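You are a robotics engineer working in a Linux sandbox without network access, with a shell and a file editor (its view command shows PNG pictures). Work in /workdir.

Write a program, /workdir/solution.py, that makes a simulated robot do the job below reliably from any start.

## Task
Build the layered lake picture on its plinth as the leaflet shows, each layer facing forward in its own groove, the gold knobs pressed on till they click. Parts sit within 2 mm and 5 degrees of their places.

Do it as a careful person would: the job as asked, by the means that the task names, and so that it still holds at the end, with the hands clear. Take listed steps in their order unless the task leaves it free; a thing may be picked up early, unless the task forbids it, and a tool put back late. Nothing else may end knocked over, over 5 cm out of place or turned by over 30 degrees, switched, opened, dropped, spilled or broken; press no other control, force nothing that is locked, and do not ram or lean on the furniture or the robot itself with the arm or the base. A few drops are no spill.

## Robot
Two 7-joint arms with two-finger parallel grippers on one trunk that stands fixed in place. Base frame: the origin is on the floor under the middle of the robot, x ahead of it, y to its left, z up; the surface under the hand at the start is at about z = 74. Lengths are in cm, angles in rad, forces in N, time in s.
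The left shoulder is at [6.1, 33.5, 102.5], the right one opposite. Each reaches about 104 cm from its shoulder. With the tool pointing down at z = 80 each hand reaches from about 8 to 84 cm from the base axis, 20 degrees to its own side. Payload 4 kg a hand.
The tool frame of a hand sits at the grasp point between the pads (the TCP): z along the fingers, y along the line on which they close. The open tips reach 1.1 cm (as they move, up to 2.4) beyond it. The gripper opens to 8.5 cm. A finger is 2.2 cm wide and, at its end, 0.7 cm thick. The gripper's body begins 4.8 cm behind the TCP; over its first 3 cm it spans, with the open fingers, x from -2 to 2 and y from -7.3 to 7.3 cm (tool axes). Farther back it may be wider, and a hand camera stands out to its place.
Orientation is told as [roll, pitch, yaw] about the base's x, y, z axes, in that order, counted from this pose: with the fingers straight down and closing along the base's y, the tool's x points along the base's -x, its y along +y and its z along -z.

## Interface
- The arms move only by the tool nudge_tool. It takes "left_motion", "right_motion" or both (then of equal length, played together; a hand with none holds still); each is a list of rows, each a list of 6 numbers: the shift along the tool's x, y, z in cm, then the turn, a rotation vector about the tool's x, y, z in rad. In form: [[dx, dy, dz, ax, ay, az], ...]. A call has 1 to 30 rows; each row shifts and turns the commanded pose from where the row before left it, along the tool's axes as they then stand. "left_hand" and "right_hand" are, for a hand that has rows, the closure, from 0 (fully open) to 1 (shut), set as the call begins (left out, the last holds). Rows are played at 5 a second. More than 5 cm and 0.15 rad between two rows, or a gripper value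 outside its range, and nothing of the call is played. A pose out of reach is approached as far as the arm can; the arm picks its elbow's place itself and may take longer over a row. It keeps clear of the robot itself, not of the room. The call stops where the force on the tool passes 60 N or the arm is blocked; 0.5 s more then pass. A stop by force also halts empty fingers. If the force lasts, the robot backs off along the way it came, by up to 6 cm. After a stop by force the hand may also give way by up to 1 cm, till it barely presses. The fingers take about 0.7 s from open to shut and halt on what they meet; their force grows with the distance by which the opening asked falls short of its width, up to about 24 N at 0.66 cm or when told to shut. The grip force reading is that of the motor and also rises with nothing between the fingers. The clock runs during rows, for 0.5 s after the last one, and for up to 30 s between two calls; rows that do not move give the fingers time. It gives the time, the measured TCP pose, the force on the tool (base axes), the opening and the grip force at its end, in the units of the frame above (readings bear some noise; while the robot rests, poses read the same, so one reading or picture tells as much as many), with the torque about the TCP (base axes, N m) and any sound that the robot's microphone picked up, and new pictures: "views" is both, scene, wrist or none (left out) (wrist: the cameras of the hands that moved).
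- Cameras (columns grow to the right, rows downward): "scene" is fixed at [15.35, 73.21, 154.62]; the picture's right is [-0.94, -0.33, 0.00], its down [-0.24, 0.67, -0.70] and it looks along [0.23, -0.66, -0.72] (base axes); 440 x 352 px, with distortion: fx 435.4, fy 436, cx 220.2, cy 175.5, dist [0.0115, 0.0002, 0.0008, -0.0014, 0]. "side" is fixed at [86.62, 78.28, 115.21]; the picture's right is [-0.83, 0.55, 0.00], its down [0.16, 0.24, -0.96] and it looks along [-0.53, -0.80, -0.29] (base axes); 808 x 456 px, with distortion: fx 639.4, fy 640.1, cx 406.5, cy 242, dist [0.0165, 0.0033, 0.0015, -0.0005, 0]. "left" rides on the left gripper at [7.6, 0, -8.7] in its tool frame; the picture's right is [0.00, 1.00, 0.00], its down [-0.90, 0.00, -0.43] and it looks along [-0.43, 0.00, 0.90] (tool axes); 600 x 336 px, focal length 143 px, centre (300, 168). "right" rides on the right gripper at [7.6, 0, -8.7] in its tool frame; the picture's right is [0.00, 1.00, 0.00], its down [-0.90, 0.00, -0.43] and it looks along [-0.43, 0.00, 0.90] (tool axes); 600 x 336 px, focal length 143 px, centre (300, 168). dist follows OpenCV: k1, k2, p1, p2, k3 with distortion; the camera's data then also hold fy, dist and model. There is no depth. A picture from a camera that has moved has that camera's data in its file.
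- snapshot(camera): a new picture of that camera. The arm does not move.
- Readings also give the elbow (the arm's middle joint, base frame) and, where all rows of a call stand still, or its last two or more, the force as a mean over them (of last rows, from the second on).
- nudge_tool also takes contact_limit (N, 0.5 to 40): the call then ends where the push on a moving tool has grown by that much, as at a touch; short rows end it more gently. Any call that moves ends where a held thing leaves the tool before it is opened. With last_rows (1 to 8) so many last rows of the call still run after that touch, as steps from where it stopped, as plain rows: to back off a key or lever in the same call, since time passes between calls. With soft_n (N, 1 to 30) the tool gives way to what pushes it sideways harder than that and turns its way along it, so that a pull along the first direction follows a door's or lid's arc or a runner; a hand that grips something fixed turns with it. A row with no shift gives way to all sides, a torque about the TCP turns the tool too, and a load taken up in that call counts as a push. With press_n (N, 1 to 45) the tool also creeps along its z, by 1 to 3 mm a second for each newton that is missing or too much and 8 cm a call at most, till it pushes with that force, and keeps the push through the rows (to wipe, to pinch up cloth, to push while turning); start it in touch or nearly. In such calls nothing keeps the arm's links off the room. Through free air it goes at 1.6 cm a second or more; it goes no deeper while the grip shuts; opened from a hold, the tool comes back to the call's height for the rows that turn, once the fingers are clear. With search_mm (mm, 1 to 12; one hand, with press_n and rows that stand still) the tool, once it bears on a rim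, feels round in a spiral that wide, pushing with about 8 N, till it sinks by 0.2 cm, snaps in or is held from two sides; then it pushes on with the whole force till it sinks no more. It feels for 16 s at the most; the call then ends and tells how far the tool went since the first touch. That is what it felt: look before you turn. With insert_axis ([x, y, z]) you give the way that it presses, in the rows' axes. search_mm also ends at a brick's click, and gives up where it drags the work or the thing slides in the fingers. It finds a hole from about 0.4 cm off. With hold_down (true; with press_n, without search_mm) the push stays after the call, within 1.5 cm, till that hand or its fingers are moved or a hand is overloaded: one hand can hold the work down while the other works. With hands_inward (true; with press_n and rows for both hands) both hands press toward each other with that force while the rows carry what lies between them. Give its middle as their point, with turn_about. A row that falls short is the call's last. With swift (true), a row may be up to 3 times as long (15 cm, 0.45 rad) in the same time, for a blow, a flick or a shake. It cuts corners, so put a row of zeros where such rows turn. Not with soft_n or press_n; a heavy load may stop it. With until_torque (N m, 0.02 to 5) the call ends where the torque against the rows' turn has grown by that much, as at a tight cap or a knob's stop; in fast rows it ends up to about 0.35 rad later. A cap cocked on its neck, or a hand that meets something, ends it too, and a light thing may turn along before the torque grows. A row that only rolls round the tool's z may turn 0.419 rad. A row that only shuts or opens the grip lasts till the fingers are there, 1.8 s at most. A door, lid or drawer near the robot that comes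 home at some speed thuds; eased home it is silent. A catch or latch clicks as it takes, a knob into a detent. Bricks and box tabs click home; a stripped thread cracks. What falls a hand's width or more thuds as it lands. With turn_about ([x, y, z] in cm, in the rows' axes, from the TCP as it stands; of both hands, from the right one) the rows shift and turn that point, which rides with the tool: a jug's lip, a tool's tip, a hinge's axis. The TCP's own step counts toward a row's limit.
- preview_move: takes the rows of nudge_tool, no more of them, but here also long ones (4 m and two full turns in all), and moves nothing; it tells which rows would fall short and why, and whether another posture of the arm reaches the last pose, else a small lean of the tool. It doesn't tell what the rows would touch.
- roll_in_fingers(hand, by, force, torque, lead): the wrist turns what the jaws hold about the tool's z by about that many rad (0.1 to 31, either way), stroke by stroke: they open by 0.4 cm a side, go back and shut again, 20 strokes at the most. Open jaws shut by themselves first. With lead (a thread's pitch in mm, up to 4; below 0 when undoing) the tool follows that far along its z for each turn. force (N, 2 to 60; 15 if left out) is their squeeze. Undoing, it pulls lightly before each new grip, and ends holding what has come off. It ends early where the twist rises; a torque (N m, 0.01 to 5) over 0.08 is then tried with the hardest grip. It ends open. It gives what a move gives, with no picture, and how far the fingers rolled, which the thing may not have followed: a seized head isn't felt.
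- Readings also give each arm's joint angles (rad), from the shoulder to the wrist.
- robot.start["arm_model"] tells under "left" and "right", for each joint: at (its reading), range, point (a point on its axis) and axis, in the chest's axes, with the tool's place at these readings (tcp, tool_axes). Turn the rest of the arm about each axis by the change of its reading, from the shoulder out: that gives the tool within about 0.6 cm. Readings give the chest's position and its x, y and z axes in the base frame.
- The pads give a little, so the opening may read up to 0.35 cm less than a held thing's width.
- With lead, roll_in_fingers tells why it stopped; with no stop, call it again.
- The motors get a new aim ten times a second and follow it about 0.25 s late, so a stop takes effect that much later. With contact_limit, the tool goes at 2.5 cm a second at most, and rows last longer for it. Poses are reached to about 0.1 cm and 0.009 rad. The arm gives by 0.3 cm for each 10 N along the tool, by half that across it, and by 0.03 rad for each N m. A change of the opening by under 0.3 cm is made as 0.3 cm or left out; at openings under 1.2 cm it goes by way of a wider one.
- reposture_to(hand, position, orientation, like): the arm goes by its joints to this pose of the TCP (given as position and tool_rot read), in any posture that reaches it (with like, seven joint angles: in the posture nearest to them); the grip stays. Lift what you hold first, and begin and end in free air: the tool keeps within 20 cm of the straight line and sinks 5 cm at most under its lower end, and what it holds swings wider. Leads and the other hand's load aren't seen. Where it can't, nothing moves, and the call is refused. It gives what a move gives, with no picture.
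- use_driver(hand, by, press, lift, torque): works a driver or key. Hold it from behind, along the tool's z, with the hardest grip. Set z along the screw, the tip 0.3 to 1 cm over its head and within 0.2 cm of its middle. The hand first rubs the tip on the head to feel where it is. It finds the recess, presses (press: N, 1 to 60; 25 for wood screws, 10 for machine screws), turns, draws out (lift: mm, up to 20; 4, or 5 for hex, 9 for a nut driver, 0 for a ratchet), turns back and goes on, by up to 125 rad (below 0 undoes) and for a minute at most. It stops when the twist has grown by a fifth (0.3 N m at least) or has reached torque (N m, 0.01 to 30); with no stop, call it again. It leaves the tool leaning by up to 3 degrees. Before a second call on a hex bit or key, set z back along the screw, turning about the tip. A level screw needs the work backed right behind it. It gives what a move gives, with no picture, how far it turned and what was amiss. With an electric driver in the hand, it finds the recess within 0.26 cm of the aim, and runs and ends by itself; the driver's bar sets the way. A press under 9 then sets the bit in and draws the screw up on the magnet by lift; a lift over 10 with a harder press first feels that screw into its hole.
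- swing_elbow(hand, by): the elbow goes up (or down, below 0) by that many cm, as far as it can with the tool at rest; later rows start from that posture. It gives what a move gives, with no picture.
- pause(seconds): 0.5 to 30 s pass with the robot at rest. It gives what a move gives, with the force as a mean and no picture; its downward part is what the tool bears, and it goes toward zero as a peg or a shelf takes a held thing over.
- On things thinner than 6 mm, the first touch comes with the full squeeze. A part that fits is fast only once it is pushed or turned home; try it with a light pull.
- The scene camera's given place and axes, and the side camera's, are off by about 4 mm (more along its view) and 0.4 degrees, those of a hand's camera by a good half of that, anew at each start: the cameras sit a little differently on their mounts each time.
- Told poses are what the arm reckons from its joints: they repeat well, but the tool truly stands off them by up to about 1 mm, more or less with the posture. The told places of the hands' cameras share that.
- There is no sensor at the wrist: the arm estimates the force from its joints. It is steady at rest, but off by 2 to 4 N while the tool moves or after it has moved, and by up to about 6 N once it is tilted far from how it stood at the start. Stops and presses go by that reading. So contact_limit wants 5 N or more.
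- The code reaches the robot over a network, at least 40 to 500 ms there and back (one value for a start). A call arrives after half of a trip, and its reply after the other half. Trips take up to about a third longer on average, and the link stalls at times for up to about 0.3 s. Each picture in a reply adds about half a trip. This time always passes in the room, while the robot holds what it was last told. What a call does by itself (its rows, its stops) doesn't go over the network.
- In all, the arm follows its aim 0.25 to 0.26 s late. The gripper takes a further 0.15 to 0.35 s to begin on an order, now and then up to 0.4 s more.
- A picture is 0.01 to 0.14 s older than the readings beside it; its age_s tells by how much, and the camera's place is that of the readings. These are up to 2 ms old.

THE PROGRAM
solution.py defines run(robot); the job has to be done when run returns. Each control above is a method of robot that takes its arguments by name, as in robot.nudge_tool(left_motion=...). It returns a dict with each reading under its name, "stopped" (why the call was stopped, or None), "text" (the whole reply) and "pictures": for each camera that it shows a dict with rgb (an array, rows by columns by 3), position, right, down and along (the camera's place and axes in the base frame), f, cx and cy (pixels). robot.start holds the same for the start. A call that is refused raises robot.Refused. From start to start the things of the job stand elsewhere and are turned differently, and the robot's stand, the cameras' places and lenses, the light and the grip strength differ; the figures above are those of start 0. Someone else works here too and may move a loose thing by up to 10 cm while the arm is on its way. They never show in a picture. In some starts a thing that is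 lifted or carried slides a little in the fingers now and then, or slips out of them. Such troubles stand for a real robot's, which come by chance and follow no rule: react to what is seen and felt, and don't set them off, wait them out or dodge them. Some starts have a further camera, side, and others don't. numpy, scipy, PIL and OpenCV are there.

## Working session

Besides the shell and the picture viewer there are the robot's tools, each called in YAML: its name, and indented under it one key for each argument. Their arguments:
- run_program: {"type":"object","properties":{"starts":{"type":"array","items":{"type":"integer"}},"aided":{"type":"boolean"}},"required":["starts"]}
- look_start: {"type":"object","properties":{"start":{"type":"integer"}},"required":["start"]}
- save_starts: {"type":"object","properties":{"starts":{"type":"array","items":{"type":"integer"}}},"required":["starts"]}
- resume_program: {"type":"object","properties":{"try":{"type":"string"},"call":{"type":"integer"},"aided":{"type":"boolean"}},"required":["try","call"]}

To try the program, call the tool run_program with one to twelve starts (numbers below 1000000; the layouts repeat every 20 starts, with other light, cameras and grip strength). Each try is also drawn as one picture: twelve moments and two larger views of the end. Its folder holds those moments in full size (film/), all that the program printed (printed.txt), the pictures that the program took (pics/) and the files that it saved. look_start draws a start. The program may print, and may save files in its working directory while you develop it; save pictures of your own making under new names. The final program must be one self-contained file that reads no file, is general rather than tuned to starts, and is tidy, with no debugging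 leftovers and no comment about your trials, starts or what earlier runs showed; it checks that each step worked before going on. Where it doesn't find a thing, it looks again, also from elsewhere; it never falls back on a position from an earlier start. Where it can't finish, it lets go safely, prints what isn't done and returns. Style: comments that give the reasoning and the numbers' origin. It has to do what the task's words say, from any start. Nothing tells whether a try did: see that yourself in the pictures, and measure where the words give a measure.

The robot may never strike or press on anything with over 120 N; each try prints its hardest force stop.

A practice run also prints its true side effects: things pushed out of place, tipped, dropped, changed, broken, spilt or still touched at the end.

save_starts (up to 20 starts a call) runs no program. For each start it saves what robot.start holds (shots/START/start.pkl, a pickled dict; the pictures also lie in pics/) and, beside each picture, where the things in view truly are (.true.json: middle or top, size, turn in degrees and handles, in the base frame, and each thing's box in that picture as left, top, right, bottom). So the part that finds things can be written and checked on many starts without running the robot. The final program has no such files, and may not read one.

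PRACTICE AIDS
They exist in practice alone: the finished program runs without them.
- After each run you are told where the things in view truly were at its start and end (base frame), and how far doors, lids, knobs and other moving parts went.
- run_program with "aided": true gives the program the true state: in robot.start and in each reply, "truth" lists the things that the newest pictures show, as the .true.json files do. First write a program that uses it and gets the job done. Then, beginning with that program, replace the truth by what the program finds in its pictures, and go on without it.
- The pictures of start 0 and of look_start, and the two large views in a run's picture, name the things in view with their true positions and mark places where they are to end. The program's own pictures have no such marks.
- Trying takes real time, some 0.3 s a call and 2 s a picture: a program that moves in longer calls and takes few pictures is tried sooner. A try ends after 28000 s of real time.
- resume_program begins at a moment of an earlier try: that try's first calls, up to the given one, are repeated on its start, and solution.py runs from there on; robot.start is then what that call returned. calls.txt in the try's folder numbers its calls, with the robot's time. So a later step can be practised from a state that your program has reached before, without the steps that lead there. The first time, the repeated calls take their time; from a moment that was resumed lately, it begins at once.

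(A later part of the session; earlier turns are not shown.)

```bash
cd /workdir; cat src/o_small*
```

```text
    # ---- knobs and roses

    def obstacles(self):
        """What the gripper has to keep off once the frame is built; the frame comes first."""
        frame = Box(self.plinth * Pose([0, SLOT[1], 0]), [-PLATE[0], -PANEL[1], 0],
                    [PLATE[0], PANEL[1], PANEL[2] + PLATE[2]])
        crowns = [Box(self.plinth * seat, [-1, -1, 0], [1, 1, height]) for seat, height in self.crowns]
        return [frame, *self.furniture(), *crowns]

    def close_looks(self, hand, point, taken):
        """Pictures of a point from three sides and from 15 cm up; from sides other than those already taken."""
        boxes, hull = self.obstacles(), np.r_[BODY, finger_points(6, 7)]
        options, extra, margin = [], [], min(0.6 * boxes[0].distance(point[None])[0], 1.3)
        for z in (15, 20, 24):
            for yaw in np.arange(12) * np.pi / 6:
                poses = [camera_over(point + about_z(yaw) @ [x, y, 0], point[2] + z, yaw)
                         for x, y in ((2, -8), (-7, 0), (2, 8))]
                poses = [pose for pose in poses
                         if clearance(pose(hull), boxes) > 1.2 and self.effort(hand, [pose]) < np.inf
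                         and not boxes[0].hides(pose(MOUNT.p), point[None], margin)[0]]
                ways = [pose for a, b in zip(poses, poses[1:]) for pose in hand.line(b, 2, a)]
                if len(poses) > 1 and all(clearance(pose(hull), boxes) > 0.8 for pose in ways):
                    options.append(poses)
                    extra.append(z + 6 * (3 - len(poses))
                                 + sum(8 * np.cos(yaw - view.tool.yaw) ** 2 for view in taken[:1]))
            if sum(len(poses) == 3 for poses in options) > 4:
                break
        try:
            poses = self.easiest(hand, options, lambda poses: poses, np.array(extra))
        except Trouble:
            return []
        self.approach(hand, poses[0], 7.0)
        views = [hand.look()]
        for pose in poses[1:]:
            hand.move(pose)
            views.append(hand.look())
        return views

    def approach(self, hand, goal, opening=None):
        """Go to a pose: low, if the way there is free, else over the frame."""
        low = max(min(hand.aim.p[2], goal.p[2] + 4), goal.p[2], TABLE + 8)
        way, hull = hand.route(goal, low, hand.aim, hand.q), np.r_[BODY, finger_points(2, 7), [[0, 0, 5]]]
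        boxes = self.obstacles()
        free = way and all(clearance(pose(hull), boxes) > 1.5 for pose in way[0] if pose.p[2] >= low - 0.01)
        hand.travel(goal, low if free else hand.safe, opening)

    def inspect(self, hand, kind, point, least=0.0):
        """Look closely at a spot. Returns the pose of the part there and the ground round it, or None.

        The pose has to lead any unlike one by the least given.
        """
        views = []
        for _ in range(3):
            views += self.close_looks(hand, point, views)
            outlines = [o for o in (Outline(view, point, kind, hand.table) for view in views) if 1.5 < o.area < 7]
            if len(outlines) < 2 or (kind is not PinkRose and (goldness(outlines) > 0) != (kind is Knob)):
                note("  not", kind.name, point, len(outlines), len(outlines) > 1 and goldness(outlines))
                return None
            pose, cost, lead = pose_small(outlines, kind, point)
            note("  small", kind.name, views[-1].index, pose([0, 0, 1 if kind is Knob else 1.3]), pose.R[:, 2], "cost %.2f lead %.2f" % (cost, lead))
            point = pose([0, 0, kind.middle])
            if cost > 2.6:                # not the same in all pictures: it may have been moved meanwhile
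                views = []
            elif lead > 0.3 or len(views) > 3:
                if lead < least:
                    return None
                # What rests on a level top has that top's height, which is known better than it is seen.
                gap = LEVELS - lowest(pose, kind)
                beside = all((np.abs(board.inv(point)[:2]) > BOARD[:2]).any()
                             for board in (self.board, self.rack_board))
                gap = gap[np.argmin(np.abs(gap - 0.15) + [0, 0.5 * beside, 0])]
                pose = pose.raised(gap * (abs(gap - 0.15) < 0.4))
                return pose, Ground([outline.view for outline in outlines] + [self.overview],
                                    pose(kind.solid * [1.25, 1.25, 1]))
        return None

    def locate(self, hand, kind):
        """Find a loose part of this kind, from one high place after another."""
        middle = (self.plinth.p[:2] + self.board.p[:2]) / 2
        places = [middle + [-4, 0], middle + [8, 0], self.plinth.p[:2] + [-8, 14], self.plinth.p[:2] + [8, 12],
                  self.board.p[:2] + [-8, -14]]
        tried = []
        for place in [None] * (self.overview is not None) + places:
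            if place is not None:
                try:
                    self.overview = self.look_down(hand, place, TOP + 26, [0, np.pi])
                except Awkward:
                    continue
            for point in self.hints + small_spots(self.overview, kind, self.obstacles()[:1], middle):
                taken = tried + self.emptied * (place is None) + [(self.plinth * seat).p for seat, _ in self.crowns]
                off_table = point[0] < 12 or self.leaflet.inv(point)[0] > 1
                if off_table or any(np.linalg.norm((point - other)[:2]) < 2 for other in taken):
                    continue
                found = self.inspect(hand, kind, point)
                if found:
                    self.emptied.append(point)
                    return found
                tried.append(point)
            if place is not None:
                self.emptied = []
        raise Awkward("no loose %s is to be seen" % kind.name)

    def lookout(self, hand, kind, tool):
        """Where the hand stops to look, on its way to this pose at a seat."""
        if kind is Knob:                # the camera right above the pin
            return (tool * Pose(-MOUNT.p * [1, 1, 0])).raised(3.5)
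        # The rose out of the hole's way: before it, or beside it where the arm is too short for that.
        poses = [tool.shifted(self.plinth.R @ [x, y, PEG + 2.2]) for x, y in ((0, -3.5), (-3, 0), (3, 0))]
        return max(poses, key=lambda pose: min(hand.chain.ceiling(pose), CLEAR + 2))

    def plan_carry(self, hand, kind, part, ground, goals, doubt):
        """How to carry a round part to one of the goals: (pick, put, grip), or None.

        The tool leans against the part's axis; about that axis it is free to turn, at both ends.
        At most doubt points of the gripper may lie where the pictures leave open if there is room.
        """
        boxes, best = self.obstacles(), (np.inf, None)
        fingers = finger_points(kind.width, kind.width + 1.2)
        wide = finger_points(kind.width, kind.width + 2) * [1.4, 1, 1]
        spins = [flat(0, 0, 0, yaw) for yaw in np.radians(np.arange(0, 360, 18))]
        seat = self.plinth.inv(goals[0].p)
        seat = abs(seat[0]) < PLINTH[0] and abs(seat[1]) < PLINTH[1]

        def ends(places, grip, seat):
            """The places, in all their turns, at which the arm can hold a grip like this: (cost, roll, place, room)."""
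            found = []
            for place in (place * spin for place in places for spin in spins):
                tool = place * grip
                if tool.R[2, 2] > -np.cos(0.9) or abs(tool.R[2, 1]) > 0.35:
                    continue
                ceiling = min(map(hand.chain.ceiling, [tool, self.lookout(hand, kind, tool)] if seat else [tool]))
                rise = ceiling - max(tool.p[2], TOP * seat)
                # The most room that any of these grips leaves: a shallow one, at an edge of the pads.
                room = max(clearance(tool(BODY - [x, 0, 0.9]), boxes) for x in (-0.8, 0.8)) if rise > 5 else 0
                q = hand.chain.posture(tool.raised(2), margin=0.25) if room > 0.3 and self_clear(tool) else None
                if q is not None and (seat or ground.occupied(tool(BODY)) <= doubt / 8):
                    cost = (4 * max(abs(q[6]) - 2.2, 0) + 30 * bool(q[2])
                            + 30 * (1 + tool.R[2, 2]) + 20 * abs(tool.R[2, 1]))
                    crowd = 0 if seat else ground.occupied(tool(wide))
                    cost += 60 * sum(np.linalg.norm(miss.p - tool.p) < 2 and abs(miss.R[:, 1] @ tool.R[:, 1]) > 0.9
                                     and miss.R[:, 2] @ tool.R[:, 2] > 0.95 for miss in self.misses)
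                    found.append((cost + 0.3 * max(10 - rise, 0) + 0.3 * crowd, q[6], place, room))
            return found

        def free(ends, grip, seat, budget):
            """Those of them that leave room for this very grip: (cost, roll, place)."""
            found = []
            for cost, roll, place, room in (end for end in ends if end[0] < budget):
                tool = place * grip
                room = room if room > 4.5 else clearance(tool(BODY), boxes)
                if (room > (0.4 if doubt else 0.7) and clearance(tool(fingers), boxes) > 0.12
                        and (seat or ground.occupied(tool(fingers)) <= doubt)):
                    found.append((cost + max(15 / room - 6, 0), roll, place))
            return found

        tilts = np.radians([tilt_of(part), tilt_of(goals[0])])
        families = [(30 * (1 - np.cos(abs(lean) - tilts)).max(), round_grips(kind, lean))
                    for lean in np.radians(sorted(np.arange(-172.5, 181, 7.5), key=abs))
                    if np.abs(abs(lean) - tilts).max() < 0.9]
        if kind is Knob and np.abs(np.cos(tilts)).max() < 0.1:
            families += [(0, end_grips(yaw)) for yaw in (0, np.pi)]
        for least, grips in families:
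            if not grips or least + 8 * grips[0][0] > best[0]:
                continue
            usual = Pose(np.mean([grip.p for _, grip in grips], 0), grips[0][1].R)
            picks = ends([part], usual, False)
            puts = ends(goals, usual, seat) if any(free(picks, grip, False, best[0]) for _, grip in grips) else []
            for flaw, grip in grips:
                finishes = free(puts, grip, seat, best[0] - 8 * flaw)
                if not finishes:
                    continue
                starts = free(picks, grip, False, best[0] - 8 * flaw - min(end[0] for end in finishes))
                pairs = [(a[0] + b[0] + 8 * flaw + 0.7 * abs(a[1] - b[1]) + 0.5 * abs(a[1] - hand.q[6] - hand.q[2]),
                          (a[2], b[2], grip)) for a, b in product(starts, finishes)]
                best = min([best] + pairs, key=lambda option: option[0])
        return best[1]

    def take_small(self, hand, kind, part, grip):
        self.approach(hand, (part * grip).raised(3.5), kind.width + 1.2)
        # At a board's edge, board and table may have been mistaken for each other; this slanting look tells.
        view, step = hand.look(), np.copysign(BOARD[2], TABLE + BOARD[2] / 2 - lowest(part, kind))
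        for lift, limit in ((0, 0.6), (step, 0.25)):
            shift = seen_shift(hand, view, kind, part.raised(lift))
            note("  before grip", lift, shift)
            if shift is not None and np.linalg.norm(shift) < limit:
                part = part.raised(lift)
                break
        else:
            raise Trouble("the %s isn't where it was" % kind.name)
        self.misses.append(part * grip)
        held = self.take(hand, part, grip, kind.width, frail=kind is not Knob)
        self.misses.pop()
        hand.safe = CLEAR + 2
        hand.move((hand.aim.raised(2), 0.7))
        return held

    def free_spot(self, hand, heir, point, shunned):
        """A place near the point with bare, level ground all round, that the hand reaches and that suits the heir."""
        colours = self.overview.colours
        bare = np.where(footprint(self.board, BOARD[0] + 1, BOARD[1] + 1),
                        *(plan(self.overview, ground, TABLE + 0.4) > 0.5 for ground in (colours.plain, colours.table)))
        on = footprint(self.board, BOARD[0] - 3, BOARD[1] - 3)
        off = (~footprint(self.board, BOARD[0] + 3, BOARD[1] + 3)
               & ~footprint(self.rack_board, BOARD[0] + 3, BOARD[1] + 3))
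        things, _ = ndimage.label(~bare)
        bare |= np.bincount(things.ravel())[things] < 6         # specks under 0.5 square cm are grain
        room = ndimage.distance_transform_edt(bare) * CELL * (on | off)

        def distance(other):
            return np.linalg.norm(GRID - other[:2], axis=-1)

        for other in shunned:
            room[near(other, 6)] = 0
        cost = (0.2 * distance(point) + np.abs(distance(heir.chain.points[1]) - 40) + 8 * np.maximum(6 - room, 0)
                + 3 * np.maximum(distance(hand.chain.points[1]) - 64, 0)
                + 2 * np.maximum(np.abs(distance(self.plinth.p) - 28) - 6, 0) + 2 * np.maximum(34 - GRID[..., 0], 0)
                + 2 * np.maximum(GRID[..., 0] - 4 - self.board.p[0], 0) + 10 * ~on + 1000 * (room < 2.5))
        at = np.unravel_index(cost.argmin(), cost.shape)
        if room[at] < 2.5:
            raise Trouble("there is no free place on the table")
        return np.r_[GRID[at], TABLE + BOARD[2] * on[at]]

    @staticmethod
    def resting(kind, spot, tilt, heading):
        pose = along(tilted(tilt, heading))
        return pose.shifted(spot - [*pose([0, 0, kind.middle])[:2], lowest(pose, kind) - 0.05])

    def put_down(self, hand, kind, goal):
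        """Set a held knob or rose down, the tool at this pose, and draw back."""
        hand.travel(goal.raised(2.2), hand.safe)
        hand.touch(goal.p[2])
        hand.let_go(kind.width + 0.9, 4)

    def plan_step(self, hand, kind, part, ground, goal, shunned):
        """The next carry, if there is one, and the hand that is to go on from there (None if it ends at the goal)."""
        def carry(hand, part, goals):
            return self.plan_carry(hand, kind, part, ground, goals, doubt) if goals else None

        def ready(part):
            return round(tilt_of(part)) in kind.ready

        def rests(spot, tilt, drop=0.0):
            return [self.resting(kind, spot, tilt, heading).raised(drop) for heading in headings(tilt)]

        def onward(hand, part):
            return carry(hand, part, [goal] if ready(part) else rests(spots[hand], *kind.rests[0]))

        here, other = part([0, 0, kind.middle]), self.other(hand)
        shunned.append(here)
        spots = {heir: self.free_spot(hand, heir, here, shunned) for heir in (hand, other)}
        for doubt in (0, 8, 32):
            way = onward(hand, part)
            if way:
                return way, None if ready(part) else hand
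            if all(np.linalg.norm(here - point) > 2 for point in self.passed_on) and onward(other, part):
                self.passed_on.append(here)
                raise Awkward("the %s is easier for the other hand" % kind.name)
            for heir, spot in spots.items():
                for tilt, drop in kind.rests:
                    puts, ends = rests(spot, tilt, drop), rests(spot, min(tilt, 90))
                    way = (carry(hand, part, puts)
                           and carry(hand, part, [put for put, end in zip(puts, ends) if onward(heir, end)]))
                    if way:
                        return way, heir
        # Failing all that, it is brought as it lies to where there is more room.
        return carry(hand, part, rests(spots[hand], tilt_of(part))), hand

    def plan_shove(self, hand, kind, part, ground):
        """The first and the last pose in which the shut fingers can push a part toward the open."""
        middle, boxes, options = part([0, 0, kind.middle]), self.obstacles(), []
        tips, top = finger_points(0, 0.2), part(kind.body)[:, 2].max()
        for heading, length in product(range(0, 360, 10), (4.5, 7)):
            way = tilted(90, heading)
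            track = middle + np.outer(np.linspace(0, length, 8), way)
            # The table ends some 21 cm before the boards' middle.
            if (clearance(track, boxes) < clearance(track[:1], boxes) - 0.15
                    or track[-1, 0] < min(self.board.p[0] - 16, middle[0])):
                continue
            # More than 58 cm out, the arms can hardly lean their hands any more.
            room = sum(min(box.distance(track[-1:])[0], 4) for box in boxes) - 0.6 * max(track[-1, 0] - 58, 0)
            for side, lean, aside, depth in product((90, 270), np.arange(-0.75, 0.8, 0.25), (0, -0.6, 0.6), (0.9, 0.4)):
                tool = hand_down(middle, np.radians(heading + side), lean) * Pose([aside, 0, -finger_reach(0)])
                tool = tool.raised(top - depth - tool(tips)[:, 2].min())
                poses = [tool.shifted(k * way) for k in np.linspace(-3.6, length - 2, 4)]
                options.append((3 * abs(lean) + abs(aside) - 2 * depth - room, poses))
        for _, poses in sorted(options, key=lambda option: option[0]):
            if (all(clearance(pose(tips), boxes) > 0.2 and clearance(pose(BODY), boxes) > 0.6 for pose in poses)
                    and ground.occupied(poses[0](tips)) < 8 and self_clear(poses[0])
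                    and self.effort(hand, poses) < np.inf):
                return poses[0], poses[-1]
        raise Awkward("the %s can't be gripped as it lies" % kind.name)

    def shove(self, hand, kind, part, ground):
        """Free a part that lies too close to something to be gripped."""
        first, last = self.plan_shove(hand, kind, part, ground)
        note("  shove", first.p, last.p, "lean %.0f" % (180 - tilt_of(first)))
        self.approach(hand, first.raised(4), 0)
        if not hand.advance(first, 0.4, 6):
            hand.advance(last, 0.4, 6)
        hand.move(hand.aim.shifted(0.1 * (first.p - last.p) + 4 * UP))

    def fetch_small(self, hand, kind, goal):
        """Pick up a part in a grip that will do at the goal; one that lies awkwardly is first turned over."""
        found, shunned = self.locate(hand, kind), []
        for _ in range(5):
            way, heir = self.plan_step(hand, kind, *found, goal, shunned)
            if way is None:
                self.shove(hand, kind, *found)
                raise Trouble("the %s can't be gripped as it lies" % kind.name)
            pick, put, grip = way
            note("  way", heir and heir.side, put.p, "lean %.0f pick %.0f put %.0f" % (180 - tilt_of(grip), 180 - tilt_of(pick * grip), 180 - tilt_of(put * grip)), grip.R[2, 0] < 0, grip.inv([0, 0, np.mean(kind.flank)]))
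            held = self.take_small(hand, kind, pick, grip)
            if heir is None:
                return held, put
            self.put_down(hand, kind, put * held.inv)
            self.emptied = [point for point in self.emptied if np.linalg.norm(point - put.p) > 4]
            if heir is not hand:
                raise Awkward("the %s is easier for the other hand" % kind.name)
            found = self.inspect(hand, kind, put([0, 0, kind.middle]))
            if found is None:
                raise Trouble("the %s has rolled away" % kind.name)
        raise Awkward("the %s can't be gripped as it lies" % kind.name)

    def place_knob(self, hand, seat):
        """Put a knob loosely over its pin.

        Returns the tool's pose there, the middle of the knob's top, and where the knob was gripped.
        """
        top = Pose([0, SLOT[1], PANEL[2] + PLATE[2]])
        held, put = self.fetch_small(hand, Knob, self.plinth * seat)
        grip = (self.plinth * seat).inv * put * held.inv
        # The frame has some play on the plinth, so the pin is found from the plate, seen from right above it.
        view = self.hover(hand, lambda plinth: [self.lookout(hand, Knob, plinth * seat * grip)],
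                          held, [-1, -1, 0], [1, 1, 3.5])
        plate, fit = refine([view], self.plinth * top, fitted_plate_edges, [0.15, 0.15, 0.03, 0, 0, 0.01], (3, 1.5))
        note("  plate", view.index, fit.x[:3], np.degrees(fit.x[5]), fit.error[:2], fit.count, fit.sought)
        home = plate * top.inv * seat * grip
        depth = PIN - PLATE[2]
        # A touch off the pin's middle tells how far the knob has slid in the pads.
        aside = home.shifted(0.35 * home.R[:, 1])
        hand.move(aside.raised(3.5), aside.raised(depth + 2))
        rim = hand.touch(home.p[2] + depth - 0.25)
        note("  rim %.2f" % (rim - home.p[2] - depth))
        # The hole has under 1 mm of play and the arm scatters by half that, so the nearest places get two goes.
        if not hand.feed(home, rim, max(rim - depth, home.p[2]) + 0.2, pattern(0.11, 0.25) + pattern(0.1, 0.42)):
            raise Trouble("the knob doesn't go on its pin")
        middle = np.r_[(hand.pose * held).p[:2], (self.plinth * seat).p[2] + Knob.height]
        source = hand.origin
        hand.let_go(Knob.width + 0.8, 3.5)
        return home, middle, source

    def set_knob(self, hand, sign):
        seat = Pose([sign * SLOT[0], SLOT[1], PANEL[2] + PLATE[2]])
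        home, middle, source = self.place_knob(hand, seat)
        # The pads would slide along the knob before it clicks, so their tips press it home: squarely, if the arm can.
        tool = hand_down(middle + 4.5 * UP, home.yaw - np.pi)
        if hand.chain.follow(hand.line(tool), hand.q) is None:
            tool = home
        for _ in range(2):
            high = hand.feel(tool, middle, 0.7)
            note("  top %.2f" % high)
            if high < -0.35:
                raise Trouble("the knob isn't on its pin")
            # Till it clicks, it stands 0.2 cm high; one that stands much higher is askew.
            clicked = high < 0.6 and any(hand.press(force) for force in (16, 22, 30, 38))
            note("  pressed", clicked, hand.pose.p - tool.p)
            hand.rise(4)
            if clicked:
                self.crowns.append((seat, Knob.height))
                return
            if high > 0.4:
                knob, self.hints = Pose(middle + (high - Knob.height) * UP), [middle]
                hand.move(home.raised(high + 3.5), opening=Knob.width + 2)
                self.close_on(hand, knob, knob.inv * home.raised(high), Knob.width, 0.5)
                hand.origin, hand.safe, self.hints = source, CLEAR + 2, []
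                hand.move((hand.aim.raised(2), 0.7))
                raise Trouble("the knob sat askew on its pin")
        raise GiveUp("the knob doesn't click")

    def rose_seated(self, hand, kind, seat, high, searched):
        """Whether a rose is in its hole, given how far its top was felt to stand too high.

        One that lies on the plinth is just as high, so the pictures have their say. With its peg hidden, a seated
        rose looks much the same as a lying one: to overrule the touch they have to be clear, the more so if the
        peg went in at the first go.
        """
        felt, found = abs(high) < 0.35, None
        with suppress(Awkward):
            found = self.inspect(hand, kind, seat([0, 0, kind.middle]), felt * (0.2 if searched else 0.6))
        note("  seated?", found and (found[0].p - seat.p, tilt_of(found[0])), "%.2f" % high, searched)
        if found is None:
            return felt
        off = found[0].p - seat.p
        return tilt_of(found[0]) < 1 and np.linalg.norm(off) < 0.8 and (felt or off[2] < 0.15)

    def set_rose(self, hand, kind, sign):
        seat = Pose([sign * ROSE_HOLE[0], ROSE_HOLE[1], -PEG])
        # The pads reach past the flower for a surer hold; the rose drops the last 0.55 cm by itself.
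        held, put = self.fetch_small(hand, kind, (self.plinth * seat).raised(0.55))
        grip = (self.plinth * seat).inv * put.raised(-0.55) * held.inv
        view = self.hover(hand, lambda plinth: [self.lookout(hand, kind, plinth * seat * grip)],
                          held, [-1.2, -1.2, -1], [1.2, 1.2, kind.height])
        plinth, fit = refine([view], self.plinth, plinth_edges, [0.15, 0.15, 0.03, 0, 0, 0.01], (3, 1.5), self.boxes)
        note("  front", view.index, fit.x[:3], np.degrees(fit.x[5]), fit.error[:2], fit.count, fit.sought)
        home = plinth * seat * grip
        # A touch beside the hole tells how far the rose has slid in the pads.
        aside = home.shifted(-sign * plinth.R[:, 0])
        hand.move(aside.raised(PEG + 2.2))
        rim = hand.touch(home.p[2] + PEG - 0.5)
        note("  rim %.2f" % (rim - home.p[2] - PEG))
        end = max(rim - PEG, home.p[2] + 0.55) + 0.05
        searched = not hand.feed(home, rim, end, [np.zeros(3)])
        if searched:
            hand.press(9, 2, search_mm=4)
            note("  search", hand.pose.p - home.p, "%.2f %.2f" % (rim - hand.pose.p[2], rim - end))
            if hand.pose.p[2] > rim - 0.6 * (rim - end) and not hand.feed(home, rim, end, pattern(0.11, 0.4)):
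                raise Trouble("the %s doesn't go into its hole" % kind.name)
        hand.let_go(kind.width + 0.6, 3)
        top = (plinth * seat)([0, -0.4, kind.height])           # off the middle, for room at the frame
        high = hand.feel(home, top, 0.7)
        note("  rose top %.2f" % high)
        if high > 0.15:
            hand.press(8)
            high = hand.feel(home, top, 0.7)
            note("  pressed, top %.2f" % high)
        hand.rise(4)
        if not self.rose_seated(hand, kind, plinth * seat, high, searched):
            self.hints = [top]
            raise Trouble("the %s isn't in its hole" % kind.name)
        self.crowns.append((seat, kind.height))

    # ---- the whole job

    def recover(self, hand):
        """After a failed step: put back what the hand holds, and take the hand up."""
        if hand.origin and hand.width > 0.15:
            place, opening = hand.origin
            try:
                self.park(self.other(hand))
                hand.travel(place.raised(5), hand.safe)
            except Trouble:
                place = place.at_height(TABLE + 2.5)        # then wherever it is, but set down, not dropped
            hand.touch(place.p[2])
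            hand.let_go(opening, 4)
        hand.origin, hand.safe, self.overview = None, CLEAR, None
        # Where the other arm or a joint's stop is in the way, the hand rises nearer to its own side.
        inward = unit((hand.chain.points[1] + [36, 0, 0] - hand.aim.p) * [1, 1, 0])
        for shift in (0, 5, 10):
            with suppress(Awkward):
                pose = hand.aim.shifted(shift * inward)
                return hand.move(pose.at_height(max(pose.p[2], min(CLEAR, hand.chain.ceiling(pose)))))

    def attempt(self, step, hand, *arguments):
        """Do a step; where it fails, start it afresh. A knob or rose may then go to the other hand."""
        self.last, self.astray, self.hints, self.active = None, False, [], hand
        for tries in range(12):
            try:
                note("==", step.__name__, [getattr(a, "name", a) for a in arguments], hand.side, hand.robot.n, "t%.0f" % hand.robot.t)
                if not self.astray:
                    self.use(hand)
                return step(hand, *arguments)
            except FAILURES as why:
                reason = why
                note("!!", step.__name__, why, hand.robot.n, traceback.format_exc()[-400:] * (not isinstance(why, Trouble)))
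                print("Trying again: %s." % why)
                # A big part that has fallen, or has failed twice from its place in the kit, is sought anew.
                if self.last and isinstance(why, Lost):
                    self.last = self.active.pose * self.active.held
                self.astray = bool(self.last and (self.astray or tries or isinstance(why, Lost)))
                with suppress(*FAILURES):
                    self.active.look()
                    self.recover(self.active)
                if step in (self.set_knob, self.set_rose) and isinstance(why, Awkward):
                    hand = self.other(hand)
        raise GiveUp(reason)

    def build(self):
        right, left = self.right, self.left
        steps = [("the look at the kit", self.survey, right),
                 ("the first side", self.set_side, right),
                 ("the second side", self.set_side, right),
                 *(("the " + layer.name, self.set_layer, left, layer) for layer in LAYERS),
                 ("the top plate", self.set_plate, right),
                 ("the left knob", self.set_knob, right, -1),
                 ("the right knob", self.set_knob, right, 1),
                 ("the green rose", self.set_rose, right, GreenRose, 1),
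                 ("the pink rose", self.set_rose, right, PinkRose, -1)]
        for number, (_, *step) in enumerate(steps):
            try:
                self.attempt(*step)
            except GiveUp as why:
                print("Stopped: %s. Not done: %s." % (why, ", ".join(name for name, *_ in steps[number:])))
                break
        else:
            print("The lake picture is built.")
        for hand in (self.left, self.right):
            with suppress(*FAILURES):
                self.park(hand)
```

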